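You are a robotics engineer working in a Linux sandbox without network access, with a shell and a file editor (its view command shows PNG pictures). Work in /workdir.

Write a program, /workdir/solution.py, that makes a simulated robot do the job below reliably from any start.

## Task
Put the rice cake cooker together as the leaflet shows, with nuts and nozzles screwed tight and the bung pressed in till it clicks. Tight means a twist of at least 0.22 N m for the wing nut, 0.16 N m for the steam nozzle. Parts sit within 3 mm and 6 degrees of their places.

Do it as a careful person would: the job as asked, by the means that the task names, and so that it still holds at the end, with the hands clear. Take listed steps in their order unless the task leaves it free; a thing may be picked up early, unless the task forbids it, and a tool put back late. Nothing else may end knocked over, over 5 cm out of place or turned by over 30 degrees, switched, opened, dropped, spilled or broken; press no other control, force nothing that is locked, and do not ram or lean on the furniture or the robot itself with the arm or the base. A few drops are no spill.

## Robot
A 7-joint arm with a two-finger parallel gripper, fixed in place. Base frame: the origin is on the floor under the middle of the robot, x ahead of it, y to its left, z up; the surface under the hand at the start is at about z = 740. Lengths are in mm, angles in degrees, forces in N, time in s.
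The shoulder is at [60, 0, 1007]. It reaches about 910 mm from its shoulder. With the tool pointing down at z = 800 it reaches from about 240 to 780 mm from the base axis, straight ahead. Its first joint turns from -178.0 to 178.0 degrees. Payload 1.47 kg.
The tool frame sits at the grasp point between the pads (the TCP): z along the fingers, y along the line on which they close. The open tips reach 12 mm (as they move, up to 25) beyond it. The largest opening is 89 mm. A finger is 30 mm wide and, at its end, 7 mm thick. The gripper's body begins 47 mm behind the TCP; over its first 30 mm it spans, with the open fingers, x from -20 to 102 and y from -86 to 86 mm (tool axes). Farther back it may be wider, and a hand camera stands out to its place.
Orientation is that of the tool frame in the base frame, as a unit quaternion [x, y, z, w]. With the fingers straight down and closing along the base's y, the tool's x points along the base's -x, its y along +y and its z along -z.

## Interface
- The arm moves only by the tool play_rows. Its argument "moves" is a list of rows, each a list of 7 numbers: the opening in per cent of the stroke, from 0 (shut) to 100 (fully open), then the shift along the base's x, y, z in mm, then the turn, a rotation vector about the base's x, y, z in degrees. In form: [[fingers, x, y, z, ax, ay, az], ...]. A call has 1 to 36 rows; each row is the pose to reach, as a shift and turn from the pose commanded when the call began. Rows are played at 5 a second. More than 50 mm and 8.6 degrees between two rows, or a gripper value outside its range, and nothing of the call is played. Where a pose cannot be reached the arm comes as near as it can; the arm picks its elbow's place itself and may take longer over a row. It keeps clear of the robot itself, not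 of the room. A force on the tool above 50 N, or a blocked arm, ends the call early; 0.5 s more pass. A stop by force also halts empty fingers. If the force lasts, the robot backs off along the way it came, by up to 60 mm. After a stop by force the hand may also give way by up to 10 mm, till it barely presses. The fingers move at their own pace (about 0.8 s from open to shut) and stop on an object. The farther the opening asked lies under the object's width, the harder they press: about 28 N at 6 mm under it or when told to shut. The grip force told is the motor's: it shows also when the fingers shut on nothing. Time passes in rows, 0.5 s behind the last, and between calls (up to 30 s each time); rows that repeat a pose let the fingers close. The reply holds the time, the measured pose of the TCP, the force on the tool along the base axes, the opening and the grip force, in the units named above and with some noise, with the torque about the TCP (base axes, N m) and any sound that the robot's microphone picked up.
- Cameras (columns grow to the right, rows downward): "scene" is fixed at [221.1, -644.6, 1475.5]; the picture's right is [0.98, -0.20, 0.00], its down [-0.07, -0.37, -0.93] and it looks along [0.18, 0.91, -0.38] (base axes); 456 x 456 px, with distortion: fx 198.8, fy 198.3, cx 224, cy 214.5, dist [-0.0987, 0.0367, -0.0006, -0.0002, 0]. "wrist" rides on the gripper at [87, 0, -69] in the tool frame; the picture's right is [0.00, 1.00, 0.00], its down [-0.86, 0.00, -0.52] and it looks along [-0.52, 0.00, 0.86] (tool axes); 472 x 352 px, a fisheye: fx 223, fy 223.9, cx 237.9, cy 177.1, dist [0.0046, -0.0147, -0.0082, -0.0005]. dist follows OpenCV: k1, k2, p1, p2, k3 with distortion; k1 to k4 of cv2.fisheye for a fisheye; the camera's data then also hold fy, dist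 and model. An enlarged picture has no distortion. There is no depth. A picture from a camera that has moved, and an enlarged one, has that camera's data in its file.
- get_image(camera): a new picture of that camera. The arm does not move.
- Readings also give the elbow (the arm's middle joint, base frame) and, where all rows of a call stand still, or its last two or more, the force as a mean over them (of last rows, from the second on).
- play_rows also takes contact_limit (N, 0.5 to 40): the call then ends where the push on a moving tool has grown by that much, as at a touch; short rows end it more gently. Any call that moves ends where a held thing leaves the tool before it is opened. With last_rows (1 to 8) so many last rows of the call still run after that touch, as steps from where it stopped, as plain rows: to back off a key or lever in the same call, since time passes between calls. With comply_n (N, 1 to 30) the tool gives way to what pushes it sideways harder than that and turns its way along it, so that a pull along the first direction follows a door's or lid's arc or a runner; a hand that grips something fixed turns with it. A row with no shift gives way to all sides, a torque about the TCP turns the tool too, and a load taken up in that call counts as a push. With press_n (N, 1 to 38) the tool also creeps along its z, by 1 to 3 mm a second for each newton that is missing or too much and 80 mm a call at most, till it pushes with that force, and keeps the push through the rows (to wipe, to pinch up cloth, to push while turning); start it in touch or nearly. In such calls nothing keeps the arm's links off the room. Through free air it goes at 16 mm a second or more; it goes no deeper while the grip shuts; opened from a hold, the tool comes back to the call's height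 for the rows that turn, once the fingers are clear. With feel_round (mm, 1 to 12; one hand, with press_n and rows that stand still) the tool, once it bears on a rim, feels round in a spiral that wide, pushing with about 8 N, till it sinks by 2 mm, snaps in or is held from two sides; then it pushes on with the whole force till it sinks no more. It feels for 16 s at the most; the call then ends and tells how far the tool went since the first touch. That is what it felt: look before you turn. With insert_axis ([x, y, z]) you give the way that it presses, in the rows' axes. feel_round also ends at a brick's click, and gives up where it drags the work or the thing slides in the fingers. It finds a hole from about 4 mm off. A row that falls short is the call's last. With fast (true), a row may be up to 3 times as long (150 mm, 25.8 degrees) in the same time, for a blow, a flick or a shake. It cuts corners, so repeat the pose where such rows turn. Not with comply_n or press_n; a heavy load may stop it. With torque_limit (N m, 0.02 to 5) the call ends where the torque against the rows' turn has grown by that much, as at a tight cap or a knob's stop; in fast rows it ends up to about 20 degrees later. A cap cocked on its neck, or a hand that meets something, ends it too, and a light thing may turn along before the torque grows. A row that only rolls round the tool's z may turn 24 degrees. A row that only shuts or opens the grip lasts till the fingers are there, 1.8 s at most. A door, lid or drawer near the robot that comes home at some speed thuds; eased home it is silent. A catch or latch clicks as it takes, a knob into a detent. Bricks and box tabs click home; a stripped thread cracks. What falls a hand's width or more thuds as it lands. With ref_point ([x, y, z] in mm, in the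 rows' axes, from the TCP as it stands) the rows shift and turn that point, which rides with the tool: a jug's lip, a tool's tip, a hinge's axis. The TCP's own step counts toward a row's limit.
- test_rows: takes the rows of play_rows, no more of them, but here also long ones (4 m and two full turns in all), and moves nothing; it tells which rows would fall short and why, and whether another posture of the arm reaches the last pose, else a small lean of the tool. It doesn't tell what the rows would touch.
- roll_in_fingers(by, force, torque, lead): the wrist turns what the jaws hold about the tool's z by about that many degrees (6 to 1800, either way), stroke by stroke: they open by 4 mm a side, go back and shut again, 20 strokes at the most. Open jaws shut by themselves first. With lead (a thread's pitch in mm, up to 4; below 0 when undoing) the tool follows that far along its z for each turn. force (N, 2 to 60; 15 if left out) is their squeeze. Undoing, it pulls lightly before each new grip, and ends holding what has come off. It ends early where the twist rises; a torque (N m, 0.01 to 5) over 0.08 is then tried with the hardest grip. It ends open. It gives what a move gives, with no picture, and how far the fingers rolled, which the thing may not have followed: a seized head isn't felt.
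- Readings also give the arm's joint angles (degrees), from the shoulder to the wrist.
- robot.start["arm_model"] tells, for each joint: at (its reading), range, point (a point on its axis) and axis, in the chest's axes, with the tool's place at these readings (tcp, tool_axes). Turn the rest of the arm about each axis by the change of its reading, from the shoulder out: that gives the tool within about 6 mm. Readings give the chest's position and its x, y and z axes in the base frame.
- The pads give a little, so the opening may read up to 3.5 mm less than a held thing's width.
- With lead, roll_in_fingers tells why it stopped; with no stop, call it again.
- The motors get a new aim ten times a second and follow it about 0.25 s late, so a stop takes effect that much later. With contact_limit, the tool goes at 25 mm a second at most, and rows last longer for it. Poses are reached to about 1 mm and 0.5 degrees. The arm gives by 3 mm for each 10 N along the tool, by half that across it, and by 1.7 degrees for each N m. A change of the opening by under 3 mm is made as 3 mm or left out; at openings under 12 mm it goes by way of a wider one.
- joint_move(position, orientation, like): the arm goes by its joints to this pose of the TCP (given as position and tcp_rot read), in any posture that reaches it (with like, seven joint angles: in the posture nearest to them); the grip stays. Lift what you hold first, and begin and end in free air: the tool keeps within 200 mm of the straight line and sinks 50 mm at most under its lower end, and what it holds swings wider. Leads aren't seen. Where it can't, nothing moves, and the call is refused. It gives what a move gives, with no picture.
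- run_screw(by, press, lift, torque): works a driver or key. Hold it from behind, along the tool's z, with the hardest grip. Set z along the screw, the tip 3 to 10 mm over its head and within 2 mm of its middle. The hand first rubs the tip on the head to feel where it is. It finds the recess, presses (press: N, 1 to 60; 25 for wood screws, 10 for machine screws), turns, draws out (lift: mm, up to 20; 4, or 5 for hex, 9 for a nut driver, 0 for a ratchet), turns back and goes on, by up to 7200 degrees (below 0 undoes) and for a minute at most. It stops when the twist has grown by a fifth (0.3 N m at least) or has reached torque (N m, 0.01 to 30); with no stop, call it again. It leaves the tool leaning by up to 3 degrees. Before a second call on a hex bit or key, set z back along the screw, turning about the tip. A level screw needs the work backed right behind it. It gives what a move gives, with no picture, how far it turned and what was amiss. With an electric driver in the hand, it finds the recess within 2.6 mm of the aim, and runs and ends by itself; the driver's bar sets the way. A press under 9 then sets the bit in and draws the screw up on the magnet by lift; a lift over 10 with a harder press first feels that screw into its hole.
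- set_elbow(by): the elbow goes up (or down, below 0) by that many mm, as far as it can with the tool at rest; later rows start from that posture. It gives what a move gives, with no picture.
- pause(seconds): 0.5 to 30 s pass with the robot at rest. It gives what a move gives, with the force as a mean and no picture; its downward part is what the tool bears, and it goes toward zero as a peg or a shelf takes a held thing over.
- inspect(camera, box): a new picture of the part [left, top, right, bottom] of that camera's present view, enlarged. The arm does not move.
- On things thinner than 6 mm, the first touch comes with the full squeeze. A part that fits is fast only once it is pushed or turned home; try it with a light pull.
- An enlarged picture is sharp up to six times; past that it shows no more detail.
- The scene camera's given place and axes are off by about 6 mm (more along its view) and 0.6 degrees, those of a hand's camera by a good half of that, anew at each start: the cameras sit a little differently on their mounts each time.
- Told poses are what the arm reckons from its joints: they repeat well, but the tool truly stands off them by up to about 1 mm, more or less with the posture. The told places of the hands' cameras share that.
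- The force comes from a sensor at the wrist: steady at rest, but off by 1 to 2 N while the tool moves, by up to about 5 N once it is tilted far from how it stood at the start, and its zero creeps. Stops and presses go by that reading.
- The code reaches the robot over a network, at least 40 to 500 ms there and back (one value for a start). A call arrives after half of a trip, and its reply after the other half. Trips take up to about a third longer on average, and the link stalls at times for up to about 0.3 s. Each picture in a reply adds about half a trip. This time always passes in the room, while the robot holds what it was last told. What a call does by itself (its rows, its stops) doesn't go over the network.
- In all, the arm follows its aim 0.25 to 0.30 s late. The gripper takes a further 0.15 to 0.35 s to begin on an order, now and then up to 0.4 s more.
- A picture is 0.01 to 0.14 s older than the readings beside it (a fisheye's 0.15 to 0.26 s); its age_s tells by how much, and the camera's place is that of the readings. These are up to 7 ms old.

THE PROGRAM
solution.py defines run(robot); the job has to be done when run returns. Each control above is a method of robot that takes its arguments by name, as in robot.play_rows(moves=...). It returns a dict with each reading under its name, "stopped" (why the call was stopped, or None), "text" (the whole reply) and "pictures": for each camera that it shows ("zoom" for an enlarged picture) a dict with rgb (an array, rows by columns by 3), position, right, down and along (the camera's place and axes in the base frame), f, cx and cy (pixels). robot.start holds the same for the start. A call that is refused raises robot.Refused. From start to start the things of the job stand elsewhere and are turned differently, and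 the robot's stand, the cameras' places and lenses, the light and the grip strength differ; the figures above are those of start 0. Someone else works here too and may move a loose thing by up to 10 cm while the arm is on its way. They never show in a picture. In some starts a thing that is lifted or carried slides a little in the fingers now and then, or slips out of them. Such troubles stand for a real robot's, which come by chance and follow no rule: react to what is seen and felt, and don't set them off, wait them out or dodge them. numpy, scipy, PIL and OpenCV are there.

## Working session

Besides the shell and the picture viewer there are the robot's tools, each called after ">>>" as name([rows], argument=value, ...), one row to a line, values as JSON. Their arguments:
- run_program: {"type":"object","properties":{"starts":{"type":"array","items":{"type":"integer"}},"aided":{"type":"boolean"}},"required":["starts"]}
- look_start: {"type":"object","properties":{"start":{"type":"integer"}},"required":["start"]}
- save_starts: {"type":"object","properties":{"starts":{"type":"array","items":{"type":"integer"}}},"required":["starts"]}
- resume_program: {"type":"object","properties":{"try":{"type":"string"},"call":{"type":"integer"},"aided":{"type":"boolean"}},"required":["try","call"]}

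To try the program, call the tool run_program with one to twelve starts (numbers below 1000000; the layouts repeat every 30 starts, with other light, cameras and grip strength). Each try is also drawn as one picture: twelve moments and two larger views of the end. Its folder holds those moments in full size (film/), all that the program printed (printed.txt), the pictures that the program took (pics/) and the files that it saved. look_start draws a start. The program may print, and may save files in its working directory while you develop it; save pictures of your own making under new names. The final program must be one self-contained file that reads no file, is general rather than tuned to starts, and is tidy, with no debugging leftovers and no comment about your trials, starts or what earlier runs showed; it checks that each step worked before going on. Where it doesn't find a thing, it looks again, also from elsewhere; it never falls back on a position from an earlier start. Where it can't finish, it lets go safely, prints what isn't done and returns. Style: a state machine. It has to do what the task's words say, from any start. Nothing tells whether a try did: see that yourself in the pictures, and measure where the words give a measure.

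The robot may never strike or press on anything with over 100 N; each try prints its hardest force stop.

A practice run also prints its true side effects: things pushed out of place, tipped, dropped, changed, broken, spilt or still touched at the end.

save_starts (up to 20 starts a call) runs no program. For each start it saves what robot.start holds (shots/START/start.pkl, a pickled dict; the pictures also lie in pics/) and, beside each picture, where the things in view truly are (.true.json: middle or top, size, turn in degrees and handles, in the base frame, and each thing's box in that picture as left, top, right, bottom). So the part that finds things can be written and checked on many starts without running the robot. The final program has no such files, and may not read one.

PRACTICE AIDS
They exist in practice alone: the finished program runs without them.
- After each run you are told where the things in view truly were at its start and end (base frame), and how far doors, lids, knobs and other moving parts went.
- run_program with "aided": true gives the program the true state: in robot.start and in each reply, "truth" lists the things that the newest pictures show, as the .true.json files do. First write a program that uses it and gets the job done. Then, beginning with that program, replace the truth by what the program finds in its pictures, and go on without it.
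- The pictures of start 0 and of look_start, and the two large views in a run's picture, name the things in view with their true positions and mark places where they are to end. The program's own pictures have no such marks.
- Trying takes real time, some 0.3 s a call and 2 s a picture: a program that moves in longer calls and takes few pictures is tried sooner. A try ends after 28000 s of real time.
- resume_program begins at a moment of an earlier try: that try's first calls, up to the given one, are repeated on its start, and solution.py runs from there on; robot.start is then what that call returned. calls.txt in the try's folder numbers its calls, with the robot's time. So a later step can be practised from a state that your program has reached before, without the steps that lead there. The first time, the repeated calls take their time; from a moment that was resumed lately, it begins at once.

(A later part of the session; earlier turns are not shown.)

```bash
cd /workdir; head -c 29000 src/c_vision.py
```

```text
# ---------------------------------------------------------------- pictures

def ramp(values, low, high):
    return np.clip((values - low) / (high - low), 0, 1)


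def log_tones(rgb):
    """Per pixel: warmth (red against green), yellowness and brightness, all as logarithms."""
    red, green, blue = cv2.split(np.log(cv2.GaussianBlur(rgb.astype(np.float32), (0, 0), 0.8) + 6))
    return np.dstack([red - green + 0.35 * (blue - green), green - blue, green])


def white_point(rgb):
    """The warmth and yellowness that this camera gives to grey things."""
    tones = log_tones(rgb)
    tones, white = tones[tones[..., 2] > 4.2][:, :2], np.array([0.01, 0.07])
    for width in (0.13, 0.07, 0.07):
        white = np.median(tones[(np.abs(tones - white) < (width, 0.22)).all(axis=1)], axis=0)
    return white


class Lens:
    """What is learnt about the wrist camera: how it sits on its mount, and its colour cast."""

    def __init__(self, start):
        shot = start["pictures"]["wrist"]
        self.focus, self.centre = shot["f"], np.array([shot["cx"], shot["cy"]])
        self.size = np.array(shot["rgb"].shape[1::-1])
        self.white = white_point(shot["rgb"])
        self.mount = np.zeros(6)
        tool = shift(start["position"])
        tool[:3, :3] = Rotation.from_quat(start["tcp_rot"]).as_matrix()
        self.on_tool = inverse(tool) @ camera_pose(shot)

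    def box(self, tool, points):
        """The square of the fisheye's view whose enlargement takes in these points, as far as it can."""
        if points is None:
            return [int(v) for v in (self.size[0] / 2 - 150, 8, self.size[0] / 2 + 150, 308)]
        seen = apply(inverse(tool @ self.on_tool), points)
        slopes = np.clip(seen[:, :2] / np.maximum(seen[:, 2:], 5), (-1.3, -1.0), (1.3, 0.75))
        wanted = np.r_[(slopes.min(0) + slopes.max(0)) / 2, np.ptp(slopes, axis=0).max()]

        def miss(square):
            corners = (square[:2] + square[2] * np.array([(1, 1), (1, -1), (-1, 1), (-1, -1)]) - self.centre) / self.focus
            angles = np.linalg.norm(corners, axis=1, keepdims=True) + 1e-9
            shown = corners * np.tan(np.minimum(1.02 * angles, 1.4)) / angles
            return np.r_[(shown.min(0) + shown.max(0)) / 2, np.ptp(shown, axis=0).max()] - wanted

        *centre, half = least_squares(miss, [*self.centre, 60], bounds=([0, 0, 40], [*self.size, 150])).x
        centre = np.clip(centre, half, self.size - half)
        return [int(v) for v in (*(centre - half), *(centre + half))]


def camera_pose(shot):
    pose = shift(shot["position"])
    pose[:3, :3] = Rotation.from_matrix(np.array([shot["right"], shot["down"], shot["along"]]).T).as_matrix()
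    return pose


def nudge(values):
    """A small change of pose: three shifts, then a rotation vector."""
    return shift(values[:3]) @ turn(values[3:])


class Picture:
    """An enlarged wrist picture, split into the tones of the parts."""

    def __init__(self, shot, lens, opening):
        self.lens, self.told = lens, camera_pose(shot)
        self.tool = self.told @ inverse(lens.on_tool)
        self.matrix = np.array([[shot["f"], 0, shot["cx"]], [0, shot["f"], shot["cy"]], [0, 0, 1]])
        self.rgb = shot["rgb"]
        self.smooth = cv2.GaussianBlur(np.sqrt(self.rgb.astype(np.float32) * 255), (0, 0), 0.8)
        warm, yellow, light = cv2.split(log_tones(self.rgb))
        warm, yellow = warm - lens.white[0], yellow - lens.white[1]
        wood = ramp(warm, 0.06, 0.13) * ramp(-warm, -0.44, -0.36) * ramp(yellow, -0.06, 0.02) * ramp(-yellow, -1.05, -0.85)
        light -= np.median(light[wood > 0.9]) if wood.mean() > 0.05 else 4.4
        wood *= ramp(light, -1.2, -0.8)
        self.tones = {
            "wood": wood,
            "other": 1 - wood,
            "grey": ramp(-warm, -0.12, -0.06) * ramp(-yellow, -0.24, -0.14) * ramp(light, -0.9, -0.4),
            "red": ramp(warm, 0.38, 0.5) * ramp(yellow, -0.1, 0),
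            "brass": np.maximum(ramp(-warm, -0.17, -0.1) * ramp(yellow, 0.3, 0.45), ramp(yellow, 0.85, 1.05)),
            "tan": ramp(-warm, -0.14, -0.08) * ramp(yellow, 0.12, 0.2) * ramp(-yellow, -0.6, -0.45) * ramp(light, 0, 0.3),
            "purple": ramp(warm, 0.08, 0.16) * ramp(-yellow, 0.05, 0.2) * ramp(light, -1.7, -1.3)}
        self.tones = {name: layer.astype(np.float32) for name, layer in self.tones.items()}
        self.fingers = self.cover([apply(self.tool, solid) for solid in finger_solids(opening) + BODY_SOLIDS], 3)

    @property
    def camera(self):
        return self.told @ nudge(self.lens.mount)

    def project(self, points, camera=None):
        seen = apply(inverse(self.camera if camera is None else camera), points)
        return (seen / np.maximum(seen[:, 2:], 5) @ self.matrix.T)[:, :2]

    def cover(self, solids, margin):
        """1 where the solids, grown by margin mm, are seen."""
        mask = np.zeros(self.rgb.shape[:2], np.uint8)
        for points in solids:
            depths = apply(inverse(self.camera), points)[:, 2]
            if (depths > 10).sum() > 2:
                hull = cv2.convexHull(np.round(self.project(points[depths > 10])).astype(np.int32))
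                cv2.fillConvexPoly(mask, hull, 1)
                cv2.polylines(mask, [hull], True, 1, 1 + int(2 * margin * self.matrix[0, 0] / max(depths.mean(), 80)))
        return mask

    def open_view(self, others, margin=3):
        """1 where neither the hand nor those things are in the picture."""
        solids = [solid for thing in others for solid in thing.solids()]
        return 1 - (self.fingers | self.cover(solids, margin)).astype(np.float32)

    def from_above(self, layer, grid, height):
        """The layer laid onto a level grid at that height, and 0 off the picture."""
        plane = np.array([[grid.cell, 0, grid.corner[0]], [0, grid.cell, grid.corner[1]], [0, 0, height], [0, 0, 1]])
        seen = inverse(self.camera)[:3] @ plane
        columns, rows = grid.size
        ahead = seen[2, 0] * np.arange(columns) + seen[2, 1] * np.arange(rows)[:, None] + seen[2, 2] > 0
        flags = cv2.INTER_LINEAR | cv2.WARP_INVERSE_MAP
        return cv2.warpPerspective(layer, self.matrix @ seen, grid.size, flags=flags) * ahead

    def find_edges(self, points, tangents, reach):
        """The nearest strong edge across each point, within reach pixels: places, normals, strengths."""
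        pixels = self.project(points)
        along = self.project(points + 0.1 * tangents) - pixels
        along /= np.linalg.norm(along, axis=1, keepdims=True) + 1e-12
        normals = np.c_[along[:, 1], -along[:, 0]]
        offsets = np.arange(-reach - 1, reach + 1.01, 0.5)
        line = pixels[:, None] + offsets[:, None] * normals[:, None]
        profile = sum(cv2.remap(self.smooth, (line + k * along[:, None]).astype(np.float32), None, cv2.INTER_LINEAR,
                                borderMode=cv2.BORDER_REPLICATE) for k in (-1.5, 0, 1.5)) / 3
        slope = np.linalg.norm(profile[:, 2:] - profile[:, :-2], axis=2)
        before, middle, after, offsets = slope[:, :-2], slope[:, 1:-1], slope[:, 2:], offsets[2:-2]
        peaks = middle * (middle >= after) * (middle > before)
        best = np.arange(len(points)), np.argmax(peaks * np.exp(-(offsets / reach) ** 2), axis=1)
        curve = np.minimum(before[best] - 2 * middle[best] + after[best], -1e-6)
        found = offsets[best[1]] + np.clip(0.25 * (before[best] - after[best]) / curve, -0.5, 0.5)
        return pixels + found[:, None] * normals, normals, peaks[best]


class Grid:
    """Square cells on a level plane."""

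    def __init__(self, centre, half_sizes, cell):
        counts = np.ceil(np.broadcast_to(half_sizes, 2) / cell).astype(int)
        self.cell, self.size = cell, tuple(int(n) for n in 2 * counts + 1)
        self.corner = np.asarray(centre[:2], float) - counts * cell

    def cells(self, points):
        return (np.asarray(points)[..., :2] - self.corner) / self.cell

    def peak(self, scores):
        _, score, _, cell = cv2.minMaxLoc(scores)
        return score, np.array([*(self.corner + np.array(cell) * self.cell), TABLE])

    def annulus(self, inner, outer):
        steps = np.arange(-int(outer / self.cell), int(outer / self.cell) + 1) * self.cell
        radii = np.hypot(steps, steps[:, None])
        kernel = ((radii >= inner) & (radii <= outer)).astype(np.float32)
        return kernel / kernel.sum()


def correlate(layer, kernel):
    return cv2.filter2D(layer, -1, kernel, borderType=cv2.BORDER_CONSTANT)


# ---------------------------------------------------------------- fitting shapes to pictures

def in_sight(points, eye, posts):
    """Whether the line from each point to the eye passes all the posts."""
    if not len(posts):
        return np.ones(len(points), bool)
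    way = eye - points
    centre = posts[:, :2] - points[:, None, :2]
    enter = np.maximum((posts[:, 3] + 0.3 - points[:, 2:]) / way[:, 2:], 0)
    leave = np.minimum((posts[:, 4] - 1.2 - points[:, 2:]) / way[:, 2:], 1)
    nearest = np.einsum("pqk,pk->pq", centre, way[:, :2]) / (way[:, :2] ** 2).sum(1, keepdims=True).clip(1e-6)
    least, *ends = (np.linalg.norm(share[..., None] * way[:, None, :2] - centre, axis=2)
                    for share in (np.clip(nearest, enter, leave), enter, leave))
    return ~((enter < leave) & (least < posts[:, 2] - 0.5) & (np.maximum(*ends) > posts[:, 5])).any(1)


def outline(picture, solids):
    """The solids' joint silhouette, as rows of a point and a tangent."""
    corners = [picture.project(points).astype(np.float32) for points in solids]
    orders = [cv2.convexHull(pixels, returnPoints=False).ravel() for pixels in corners]
    hulls = [pixels[order] for pixels, order in zip(corners, orders)]
    rows = [np.zeros((0, 6))]
    for points, order, own in zip(solids, orders, hulls):
        for a, b in zip(points[order], np.roll(points[order], -1, axis=0)):
            edge = ridge(a, b, max(1, int(np.linalg.norm(b - a) / 2)))
            rows.append(edge[[all(hull is own or cv2.pointPolygonTest(hull, tuple(pixel), True) < -1.5 for hull in hulls)
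                              for pixel in picture.project(edge[:, :3])]])
    return np.vstack(rows)


def visible_edges(picture, things, others):
    """The things' edges that the picture should show."""
    eye, shown = place_of(picture.camera), []
    for thing in things:
        facing = unit(eye - thing.middle) @ thing.pose[:3, 2]
        rims = thing.kind.rims if facing > 0.25 else thing.kind.soles if facing < -0.25 else np.zeros((0, 6))
        rims = np.c_[apply(thing.pose, rims[:, :3]), rims[:, 3:] @ thing.pose[:3, :3].T]
        edges = np.vstack([rims, outline(picture, [apply(thing.pose, solid) for solid in thing.kind.outlined])])
        posts = [other.posts() for other in [*things, *others] if other is not thing]
        shown.append(edges[in_sight(edges[:, :3], eye, np.vstack([NO_POSTS, *posts]))])
    edges = np.vstack(shown)
    columns, rows = np.round(picture.project(edges[:, :3])).astype(int).T
    height, width = picture.fingers.shape
    inside = (columns > 3) & (columns < width - 4) & (rows > 3) & (rows < height - 4)
    return edges[inside][picture.fingers[rows[inside], columns[inside]] == 0]


def fit_edges(pictures, things, others, spreads, reaches=(4, 2.5, 1.5, 1), frame=None, calibrate=False):
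    """Moves the things, as one body, onto their edges in the pictures.

    spreads says how far they may move along and round each axis of frame; reaches are the
    search widths in mm, more in far views. With calibrate the camera's mount is fitted too. Returns the share
    of the visible edge points that found an edge, and how many these were.
    """
    lens = pictures[0].lens
    frame = shift(things[0].middle) if frame is None else frame
    spreads = np.r_[spreads, np.array([4, 4, 8, 0.5, 0.5, 0.5]) * calibrate]
    free, values = spreads > 0, np.zeros(12)
    poses, mount = [thing.pose for thing in things], lens.mount

    def motion(values):
        return frame @ nudge(values[:6]) @ inverse(frame)

    def misses(chosen):
        trial = values.copy()
        trial[free] = chosen
        move = motion(trial) @ inverse(motion(values))
        return np.concatenate([0.3 * chosen / spreads[free]] + [
            ((picture.project(apply(move, points), picture.told @ nudge(mount + trial[6:])) - found) * normals).sum(1) / scale
            for picture, points, found, normals, scale in matches])

    for reach in reaches:
        matches, expected = [], 0
        for picture in pictures:
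            edges = visible_edges(picture, things, others)
            if len(edges):
                distance = np.linalg.norm(edges[:, :3].mean(0) - place_of(picture.camera))
                scale = picture.matrix[0, 0] / min(distance, 240)
                found, normals, strengths = picture.find_edges(edges[:, :3], edges[:, 3:], max(2.0, reach * scale))
                strong = strengths > 4
                matches.append((picture, edges[strong, :3], found[strong], normals[strong], scale))
                expected += len(edges)
        if sum(len(match[1]) for match in matches) < 12:
            return 0.0, 0
        result = least_squares(misses, values[free], loss="cauchy", f_scale=reach / 4, max_nfev=12)
        values[free] = result.x
        lens.mount = mount + values[6:]
        for thing, pose in zip(things, poses):
            thing.pose = motion(values) @ pose
    hits = int((np.abs(result.fun[free.sum():]) < 0.6 * reaches[-1]).sum())
    return hits / expected, hits


ON_TABLE = (10, 10, 0, 0, 0, 15)


def fit_held(picture, thing, others):
    """The held thing, fitted anew from several ways that it may have slid in the fingers, and its share of edges."""
    kind, big = thing.kind, thing.kind.big
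    grip = shift(apply(picture.tool, Z * 18)) @ turn(Z, bearing(picture.tool[:3, 1]) - 90)
    spreads = (4 * big, 0.3, 4, 3 if kind is RING else 0.3, 6, 8 if kind in (LID, RING) else 0)
    slides = [(0, 0, -depth, 0, 0, 0) for depth in ((0, 4, 9) if big else (0, 4, 9, 14, 20, 26))]
    slides += [(0, 0, -2, 0, pitch, 0) for pitch in (-6, 6, -13, 13, -21, 21)] + [(0, 0, 0, 0, 0, yaw) for yaw in (-10, -5, 5, 10) if kind is LID]
    fits = []
    for slide in slides:
        seen = Thing(kind, grip @ nudge(slide) @ inverse(grip) @ thing.pose)
        share, _ = fit_edges([picture], [seen], others, spreads, (4, 2.5, 1.5, 1) if big else (2.5, 1.5, 1), grip)
        fits.append((share + 0.05 * (not fits), seen))
    return max(fits, key=first)


def fit_seated(pictures, thing, others):
    """A part on the cooker, fitted anew from several ways that it may have stuck, and its share of edges."""
    starts, fits = [shift(Z * height) for height in (0, 4, 8, 14)], []
    if thing.kind is TUBE:
        starts += [shift(Z * 8) @ turn_about(apply(thing.pose, Z * 8), axis, 10) for axis in circle(0 * Z, 1, 10)]
    for start in starts:
        seen = Thing(thing.kind, start @ thing.pose)
        share, _ = fit_edges(pictures, [seen], others, (3, 3, 3, 4, 4, 10 * bool(thing.kind.period)), (3, 2, 1.2, 1))
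        fits.append((share + 0.05 * (not fits), seen))
    return max(fits, key=first)


def evidence(picture, kind):
    """How much each pixel looks like a small part of that kind."""
    if kind is TUBE:
        return picture.tones["other"] * (1 - picture.tones["grey"])
    return np.maximum(picture.tones[kind.marks[0][0]], 0.5 * picture.tones["other"])


def match_silhouettes(pictures, kind, point, reach, others):
    """Poses within reach of point whose silhouettes suit the pictures, with their scores, the best first.

    There is one for each way of resting and each sixth of a turn.
    """
    grid, stencil = Grid(point, reach + 1.6 * kind.radius + 8, 1.0), Grid(point, 1.6 * kind.radius + 6, 1.0)
    within = grid.cells(point)
    near = np.hypot(np.arange(grid.size[0]) - within[0], np.arange(grid.size[1])[:, None] - within[1]) <= reach
    views, best = [(picture, evidence(picture, kind) - 0.4, picture.open_view(others)) for picture in pictures], {}

    def shadow(solids, eye, height):
        mask = np.zeros(stencil.size[::-1], np.uint8)
        for points in solids:
            cells = stencil.cells(eye + (points - eye) * (eye[2] - height) / (eye[2] - points[:, 2:]))
            cv2.fillConvexPoly(mask, cv2.convexHull(np.round(16 * cells - 0.5).astype(np.int32)), 1, shift=4)
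        return mask.astype(np.float32)

    for tilt, roll in kind.rests:
        height = apply(kind.resting(point, 0, tilt), kind.middle)[2]
        layers = [(place_of(picture.camera), picture.from_above(layer * seen, grid, height),
                   picture.from_above(seen, grid, height)) for picture, layer, seen in views]
        for yaw in range(0, max(kind.period, 1) if tilt % 180 == 0 else 360, 10):
            solids = Thing(kind, kind.resting(point, yaw, tilt, roll)).solids()
            total, weight = 0, 0
            for eye, layer, seen in layers:
                inside, whole = shadow(solids[kind.toned], eye, height), shadow(solids, eye, height)
                band = cv2.dilate(inside, cv2.getStructuringElement(cv2.MORPH_ELLIPSE, (11, 11))) * (1 - whole)
                inside, band = inside / max(inside.sum(), 1), band / max(band.sum(), 1)
                total, weight = total + correlate(layer, inside - band), weight + correlate(seen, (inside + band) / 2)
            score, found = grid.peak(total / np.maximum(weight, 0.8) * near)
            if score >= best.get((tilt, roll, yaw // 60), [-1])[0]:
                best[tilt, roll, yaw // 60] = score, Thing(kind, kind.resting(found, yaw, tilt, roll))
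    return sorted(best.values(), key=first, reverse=True)


def fit_resting(pictures, guess, others, widely=False):
    """A part that rests on the table, fitted to its edges, and their share."""
    kind, lying, thing = guess.kind, 45 < guess.tilt < 135, Thing(guess.kind, guess.pose)
    spreads = (10, 10, 0, 8 * (kind is NUT and abs(thing.tilt - 90) < 5), 0, 15 * bool(kind.period or lying))
    reaches = (9, 6, 4, 2.5, 1.5, 1) if widely or kind.big else (3, 2, 1.2, 1)
    return fit_edges(pictures, [thing], others, spreads, reaches, shift(thing.middle) @ turn(Z, thing.yaw))[0], thing


def recognise(pictures, guess, reach, others):
    """The part within reach of the guess, however it rests, and its share of edges."""
    kind, (share, seen) = guess.kind, fit_resting(pictures, guess, others)
    if not kind.big and share < 0.93:
        matches = match_silhouettes(pictures, kind, guess.middle, reach, others)
        starts = [Thing(kind, shift(offset) @ guess.pose) for offset in circle(0 * Z, 5, 4)]
        starts += [thing for score, thing in matches[:14] if score > max(0.15, matches[0][0] - 0.2)]
        for widely in (False, True):
            other_share, other = max((fit_resting(pictures, start, others, widely) for start in starts), key=first)
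            if other_share > share + 0.03:
                share, seen = other_share, other
            if share > 0.8:
                break
    if seen.tilt < 45 and guess.tilt < 45:
        seen.pose = seen.pose @ turn(Z, guess.yaw - seen.yaw + (wrap(seen.yaw - guess.yaw, kind.period) if kind.period else 0))
    return share, seen


def match_yaw(pictures, things):
    """Turns the things round the first one's axis until its ears, filler and handle show."""
    base = things[0]
    ends = [(0, s * y, 3 if base.kind is LID else 98) for s in (-1, 1) for y in (94, 98, 102, 106)]
    spots = np.array([(x + dx, y, z) for x, y, z in ends for dx in (-8, 0, 8)], float)
    if base.kind is DRUM:
        spots = np.vstack([spots, circle([*FILLER, 99], 11, 20)])
    views = [(picture, picture.tones["grey"] - picture.tones["wood"], picture.open_view([])) for picture in pictures]

    def score(yaw):
        total = 0
        for picture, layer, seen in views:
            for side, weight in ((0, 1), (-14, -0.5), (14, -0.5)):
                pixels = picture.project(apply(base.pose @ turn(Z, yaw + side), spots)).astype(np.float32)[None]
                total += weight * cv2.remap(layer * seen, pixels, None, cv2.INTER_LINEAR).sum()
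        return total

    move = turn_about(place_of(base.pose), Z, max(np.arange(0, base.kind.period, 2), key=score))
    for thing in things:
        thing.pose = move @ thing.pose


def rim_evidence(picture, kind, cooker):
    """How much each pixel looks like the rim of a big part, and not like the cooker's own edges."""
    if kind is RING:
        return picture.tones["red"] - 0.3
    bare = cv2.medianBlur((picture.tones["wood"] + picture.tones["red"] > 0.5).astype(np.uint8), 5)
    edges = cv2.Canny(picture.smooth.astype(np.uint8) if kind is PLATE else 255 * bare, 40, 80)
    for pixel in picture.project(visible_edges(picture, cooker, [])[:, :3]):
        cv2.circle(edges, tuple(int(c) for c in np.round(pixel)), 4, 0, -1)
    near = np.exp(-(cv2.distanceTransform(255 - edges, cv2.DIST_L2, 3) / 4) ** 2)
    return near - (1 - near) * (0.15 + 0.85 * bare)


def match_rims(pictures, kind, point, cooker, others):
    """Poses near point, at any tilt and height, at which a big part's rim suits the pictures, the best first."""
    radius, height = {RING: (78, 4), LID: (86, 2), PLATE: (65, 32)}[kind]
    grid, span = Grid(point, 240, 4.0), 22
    levels = TABLE + grid.cell * np.arange(-span, 40 + span)
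    layers = [(picture, rim_evidence(picture, kind, cooker) * picture.open_view(others)) for picture in pictures]
    volume = np.array([sum(picture.from_above(layer, grid, z) for picture, layer in layers) for z in levels])
    volume[levels < TABLE] = -9
    if kind is not PLATE:
        off_axis = np.linalg.norm(np.indices(grid.size).T - grid.cells(cooker[0].middle), axis=2) * grid.cell
        volume[(levels < TABLE + 98)[:, None, None] & (off_axis < 70)] = -9
    found, (depth, rows, columns) = [], np.array(volume.shape) - 2 * span
    for tilt in range(0, 85, 6):
        for axis in circle(0 * Z, 1, int(60 * np.sin(np.radians(tilt))) + 1):
            cells = np.round(apply(turn(axis, tilt), circle(0 * Z, radius, 32)) / grid.cell).astype(int) + span
            scores = sum(volume[z:z + depth, y:y + rows, x:x + columns] for x, y, z in cells)
            z, y, x = np.array(np.unravel_index(np.argmax(scores), scores.shape)) + span
            centre = [*(grid.corner + np.array([x, y]) * grid.cell), levels[z]]
            found.append((scores.max(), shift(centre) @ turn(axis, tilt) @ shift(-Z * height)))
    return [pose for _, pose in sorted(found, key=first, reverse=True)]


def find_fallen(pictures, kind, point, cooker, others):
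    """A big part near point, however it has come to lie, and its share of edges."""
    starts, fits = [], []
    for pose in match_rims(pictures, kind, point, cooker, others):
        if len(starts) < 4 and not any(alike(pose, other, 12, 14) for other in starts):
            starts.append(pose)
    for pose, yaw in itertools.product(starts, range(0, max(kind.period, 1), 12)):
        seen = Thing(kind, pose @ turn(Z, yaw), askew=True)
        share, hits = fit_edges(pictures, [seen], cooker, (6, 6, 6, 5, 5, 8 * bool(kind.period)), (6, 4, 2.5, 1.5, 1), seen.pose)
        fits.append((share * hits, share, seen))
    return max(fits, key=first)[1:]


# ---------------------------------------------------------------- the table as a whole

TABLE_GRID = Grid((350, 0), (750, 1100), 3.0)


def mosaic(pictures, tone, height, others=()):
    """The tone on a level plane, averaged over the pictures, and how well each cell was seen."""
    total = weight = 0
    for picture in pictures:
        rows, columns = np.indices(picture.fingers.shape)
        rays = np.dstack([columns, rows, np.ones_like(rows)]) @ (picture.camera[:3, :3] @ inverse(picture.matrix)).T
        steep = (np.clip(-rays[..., 2] / np.linalg.norm(rays, axis=2), 0, 1) ** 4).astype(np.float32)
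        seen = picture.open_view(others, 6) * steep
        total = total + picture.from_above(picture.tones[tone] * seen, TABLE_GRID, height)
        weight = weight + picture.from_above(seen, TABLE_GRID, height)
    return total / np.maximum(weight, 0.1), weight


def table_top(pictures):
    """The cells of the table, whatever stands on it."""
    wood = (mosaic(pictures, "wood", TABLE)[0] > 0.6).astype(np.uint8)
    wood = cv2.morphologyEx(wood, cv2.MORPH_OPEN, np.ones((3, 3), np.uint8))
    broad = cv2.morphologyEx(wood, cv2.MORPH_OPEN, np.ones((9, 9), np.uint8))
    count, labels, stats, _ = cv2.connectedComponentsWithStats(cv2.dilate(broad, np.ones((41, 41), np.uint8)))
    if count < 2:
        raise Trouble("the table is not in view")
    cells = cv2.findNonZero(broad * (labels == 1 + np.argmax(stats[1:, cv2.CC_STAT_AREA])))
    top = np.zeros_like(wood)
    cv2.fillConvexPoly(top, cv2.convexHull(cells), 1)
    return top


class Floor:
    """All that lies beyond the table's edges, as strips level with the table."""

    def __init__(self, top):
        cells = cv2.approxPolyDP(cv2.convexHull(cv2.findNonZero(top)), 1, True)[:, 0]
        corners = np.c_[cells * TABLE_GRID.cell + TABLE_GRID.corner, np.full(len(cells), TABLE)]
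        self.strips = []
        for a, b in zip(corners, np.roll(corners, -1, axis=0)):
            out = np.cross(unit(b - a), Z)
            out *= np.sign(out @ (a - corners.mean(0)))
            self.strips.append(np.array([p + out * d for p in np.linspace(a, b, 25) for d in (2, 60, 120)]))

    def solids(self):
        return self.strips

    def posts(self):
        return NO_POSTS


def find_leaflet(pictures):
    """The leaflet, by its foot: a straight pale edge with wood before it and at both ends."""
    coarse = [cv2.resize(mosaic(pictures, tone, TABLE)[0], None, fx=0.5, fy=0.5, interpolation=cv2.INTER_AREA)
              for tone in ("grey", "wood")]
    cell, half = 2 * TABLE_GRID.cell, Leaflet.HALF_WIDTH
    steps = np.arange(-46, 47) * cell
    rows, columns = np.indices(coarse[0].shape)
    places = np.dstack([columns, rows]) * cell + TABLE_GRID.corner + cell / 4
    best = 0.0, None
    for yaw in np.arange(-180, 180, 3):
        along, back = heading(yaw)[:2], heading(yaw + 90)[:2]
        x, y = (steps * way[0] + steps[:, None] * way[1] for way in (along, back))
        patches = ((np.abs(x) < half) & (y > 0) & (y < 36), (np.abs(x) < half) & (y < 0) & (y > -36),
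                   (np.abs(np.abs(x) - half - 30) < 25) & (np.abs(y) < 15))
        card, before, ends = (patch.astype(np.float32) / patch.sum() for patch in patches)
        scores = (correlate(coarse[0], card) + correlate(coarse[1], before + ends)) / 3
        _, score, _, (column, row) = cv2.minMaxLoc(scores * ((places - SHOULDER[:2]) @ back > 400))
        if score > best[0]:
            best = score, shift([*places[row, column], TABLE]) @ turn(Z, yaw)
    if best[0] < 0.78:
        return None
    leaflets = [Leaflet(best[1] @ shift(X * aside)) for aside in (0, -15, 15)]
    return max(leaflets, key=lambda leaflet: fit_edges(pictures, [leaflet], [], ON_TABLE, (8, 5, 3, 1.5))[1])


def find_disc(pictures, kind, foot, others, top):
    """The best place for a big round part with its foot at that height, and its score."""
    tone, inner, outer, height = kind.marks[0]
    scores = correlate(mosaic(pictures, tone, foot + height, others)[0], TABLE_GRID.annulus(inner + 2, outer - 2))
    scores -= correlate(mosaic(pictures, tone, foot + height)[0], TABLE_GRID.annulus(outer + 4, outer + 16))
    return TABLE_GRID.peak(scores * top)


def best_views(pictures, point, others, count=2):
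    """The pictures that show the point most nearly from above."""
    def merit(picture):
        pixels = picture.project(circle(point, 25, 12)).astype(np.float32)[None]
        share = cv2.remap(picture.open_view(others), pixels, None, cv2.INTER_NEAREST).mean()
        return share * unit(place_of(picture.camera) - point)[2] ** 3

    merits = [merit(picture) for picture in pictures]
    return [pictures[k] for k in np.argsort(merits)[::-1][:count] if merits[k] >= 0.5 * max(merits)]


def without_stripes(layer):
    """The layer less all that runs straight on for 60 mm, as the table's edge does."""
    half = round(30 / TABLE_GRID.cell)
    ends = np.round(half + circle(0 * Z, half, 48)[:, :2]).astype(int).tolist()
    lines = [cv2.line(np.zeros((2 * half + 1,) * 2, np.uint8), a, b, 1) for a, b in zip(ends[:24], ends[24:])]
    return layer - np.max([cv2.morphologyEx(layer, cv2.MORPH_OPEN, line) for line in lines], axis=0)


def find_small(pictures, kind, count, others, top):
    """Candidates for small parts of a kind: blobs of its tone, with the scores of their silhouettes."""
    scores, found = 0, []
    for tone, inner, outer, height in kind.marks:
        layer = mosaic(pictures, tone, TABLE + height, others)[0]
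        layer = without_stripes(layer) if kind is NUT else layer
        blob = correlate(layer, TABLE_GRID.annulus(inner, outer)) - correlate(layer, TABLE_GRID.annulus(outer + 12, outer + 24))
        scores = scores + blob.clip
```

```bash
cd /workdir; tail -c +28900 src/c_vision.py; cat src/d_arm.py
```

```text
)) - correlate(layer, TABLE_GRID.annulus(outer + 12, outer + 24))
        scores = scores + blob.clip(0) * top
    for _ in range(count + 3):
        score, point = TABLE_GRID.peak(scores)
        if score < 0.05:
            break
        cv2.circle(scores, tuple(int(c) for c in np.round(TABLE_GRID.cells(point))), int(30 / TABLE_GRID.cell), 0, -1)
        views = best_views(pictures, point + kind.middle, others)
        found.append(match_silhouettes(views, kind, point, 30 if kind is TUBE else 12, others)[0])
    return sorted(found, key=first, reverse=True)


def find_loose(pictures, counts, others, top):
    """The loose parts on the table, each masking the search for the next, and the doubtful candidates."""
    found, doubtful = [], []
    for kind, count in counts.items():
        if kind is NOZZLE:
            others = [*others, Floor(top)]
        if not count:
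            continue
        if kind.big:
            score, point = find_disc(pictures, kind, TABLE, others + found, top)
            candidates = [(score, Thing(kind, kind.resting(point)))]
            if kind.period:
                match_yaw(best_views(pictures, point, [], 3), [candidates[0][1]])
        else:
            candidates = find_small(pictures, kind, count, others + found, top)
        for score, thing in candidates:
            if score > 0.2 and is_new(thing, found, count):
                at_edge = kind is NUT and not all(top[row, column] for column, row in TABLE_GRID.cells(circle(thing.middle, 20, 8)).astype(int))
                (found if score > (0.5 if kind is TUBE else 0.6) and not at_edge else doubtful).append(thing)
    return found, doubtful


def is_new(thing, known, count):
    """Whether the thing can be one more of count such parts."""
    like = [other for other in known if other.kind is thing.kind]
    return len(like) < count and all(flat(thing.middle - other.middle) > 0.8 * max(other.kind.radius, 28) for other in like)


# ---------------------------------------------------------------- the arm

GIVE = 0.3  # How far the arm yields along the tool, per newton.
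CLEAR_OF_WINGS = 56


class Arm:
    """The robot's controls in terms of poses. It raises Trouble when a move is stopped or a held part is lost.

    pose is the measured pose of the tool, aim the commanded one, from which the rows count.
    """

    def __init__(self, robot):
        self.robot, self.kinematics, self.lens = robot, Kinematics(robot.start), Lens(robot.start)
        self.asked, self.held_width, self.aim = STROKE, None, np.eye(4)
        self.read(robot.start)

    def read(self, reply):
        self.reply, self.opening, self.joints = reply, reply["gripper_width"], np.array(reply["joint angles"], float)
        self.pose = shift(reply["position"])
        self.pose[:3, :3] = Rotation.from_quat(reply["tcp_rot"]).as_matrix()
        self.force = np.array(reply.get("mean force") or reply["contact_force"], float)
        self.twist = reply["moment"][2]
        stopped, load = reply.get("stopped"), max(0, np.linalg.norm(self.force) - 3)
        if stopped or not alike(self.pose, self.aim, 2.5 + load, 1.5 + load / 5):
            self.aim = self.pose
        if self.held_width and (self.opening < min(self.held_width / 2, 10) or "left the tool" in str(stopped)):
            self.held_width = None
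            raise Trouble("the part slipped out of the fingers")
        return stopped

    def row(self, offset=(0, 0, 0), rotation=(0, 0, 0), opening=None):
        opening = self.asked if opening is None else opening
        return [float(value) for value in (min(100, 100 * opening / STROKE), *offset, *rotation)]

    def play(self, rows, **options):
        """Plays the rows and returns why they were stopped, if they were."""
        reply = self.robot.play_rows(moves=rows, **options)
        self.aim = shift(rows[-1][1:4]) @ turn_about(place_of(self.aim), rows[-1][4:]) @ self.aim
        stopped = self.read(reply)
        if "press_n" in options:
            self.aim = shift(Z * (self.pose[2, 3] - GIVE * self.force[2] - self.aim[2, 3])) @ self.aim
        return stopped

    def row_at(self, pose):
        return self.row(place_of(pose) - place_of(self.aim), rotation_between(self.aim, pose))

    def rows_to(self, goal, pace):
        offset, rotation = place_of(goal) - place_of(self.aim), rotation_between(self.aim, goal)
        count = min(36, int(max(np.linalg.norm(offset) / pace, np.linalg.norm(rotation) / 7.5)) + 1)
        return [self.row(offset * share, rotation * share) for share in np.arange(1, count + 1) / count]

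    def arrive(self, goal, stopped):
        if stopped or not alike(self.pose, goal, 8, 4):
            raise Trouble(f"the arm was stopped: {stopped or 'it fell short'}")

    def move(self, goal, pace=25):
        """Goes through free air in a straight line."""
        stopped = self.play(self.rows_to(goal, pace))
        if not stopped and not alike(self.pose, goal, 2.5, 1.5):
            stopped = self.play(self.rows_to(goal, pace))
        self.arrive(goal, stopped)

    def feel(self, goal, force=4, pace=3):
        """Shifts slowly toward the goal and returns whether something was touched on the way."""
        start, way = self.aim, unit(place_of(goal) - place_of(self.aim))
        touched = bool(self.play(self.rows_to(goal, pace), contact_limit=force))
        if touched:
            self.aim = shift(way * (way @ (place_of(self.pose) - place_of(start)))) @ start
        return touched

    def comes_along(self):
        """Pulls lightly upward and returns whether what the fingers hold came along."""
        height = self.pose[2, 3]
        return not self.feel(shift(Z * 9) @ self.aim, force=2.5, pace=0.5) and self.pose[2, 3] > height + 3

    def follow(self, stops):
        """Goes at a walking pace, by rows, along the way that the joints take through the stops."""
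        poses = [self.kinematics.forward(step)[0] for a, b in zip(stops, stops[1:]) for step in joint_steps(a, b, 0.4)]
        way = [self.aim]
        for pose, after in zip(poses, poses[1:]):
            if not alike(way[-1], after, 24, 7.5):
                way.append(pose)
        way = way[1:] + poses[-1:]
        for piece in (way[k:k + 20] for k in range(0, len(way), 20)):
            self.arrive(piece[-1], self.play([self.row_at(pose) for pose in piece]))
        if abs(self.joints[2]) > 20:
            self.read(self.robot.set_elbow(by=200))

    def swing(self, start, end):
        """Goes briskly from one set of joint angles to another. What the robot refuses is halved, and at last done by rows."""
        goal = self.kinematics.forward(end)[0]
        try:
            reply = self.robot.joint_move(position=place_of(goal).tolist(), like=end.tolist(),
                                          orientation=Rotation.from_matrix(goal[:3, :3]).as_quat().tolist())
        except self.robot.Refused:
            if np.abs(end - start).max() < 30:
                return self.follow([start, end])
            self.swing(start, (start + end) / 2)
            return self.swing((start + end) / 2, end)
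        self.aim = goal
        self.arrive(goal, self.read(reply))

    def open(self, opening):
        self.asked, self.held_width = min(opening, STROKE), None
        self.play([self.row()])

    def shut(self, least, most):
        """Grips, and raises Trouble unless the fingers stopped between these widths."""
        for self.asked in (least - 3, 0) if least > 30 else (0,):
            self.play([self.row()] * 2)
            if not least < self.opening < most:
                raise Trouble(f"the fingers closed to {self.opening:.0f} mm")
        self.held_width = self.opening

    def screw(self, centre, angle, pitch, **options):
        """Turns clockwise round the upright line through centre, and sinks with the thread."""
        angles = np.linspace(0, angle, int(np.ceil(abs(angle) / 20)) + 1)[1:]
        point = place_of(self.aim)
        return self.play([self.row(apply(turn_about(centre, Z, -step), point) - point - Z * pitch * step / 360, -Z * step)
                          for step in angles], **options)

    def push_straight(self, force):
        """Pushes down, harder step by step, till a click. It holds its place, and at the full force rocks round it."""
        start, spot = self.aim, place_of(self.pose)
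        for aside in [0 * Z] * 24 + list(circle(0 * Z, 1.5, 8)):
            step = (spot + aside - place_of(self.pose)) * (1, 1, 0) - Z * 1.2 * (self.force[2] < force)
            if self.play([self.row(step)] * 2) or self.reply.get("heard"):
                break
        self.move(shift(Z * 2) @ start, pace=3)

    def wind_back(self):
        """Lets go of the wings, turns back by half a turn and grips again."""
        self.held_width = None
        self.grip_wings(180)

    def grip_wings(self, angle=0):
        """Turns anticlockwise with open fingers and shuts them. Pads that meet the wings' tips come again from farther round."""
        for turned in (angle, -60, -60):
            steps = np.linspace(0, turned, int(abs(turned) / 22.5 + 0.99) + 1)
            self.play([self.row(rotation=Z * step, opening=CLEAR_OF_WINGS) for step in (*steps, turned)] +
                      [self.row(rotation=Z * turned, opening=0)])
            if 2 < self.opening < 6.5:
                self.asked, self.held_width = 0, self.opening
                return
        raise Trouble("the fingers missed the wings")

    def picture(self, points=None):
        """An enlarged picture of these points, or of the whole view, taken at rest."""
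        self.read(self.robot.pause(seconds=0.5))
        box = self.lens.box(self.pose, points)
        return Picture(self.robot.inspect(camera="wrist", box=box)["pictures"]["zoom"], self.lens, self.opening)


def joint_steps(start, end, step):
    return np.linspace(start, end, int(np.abs(end - start).max() / step) + 2)
```

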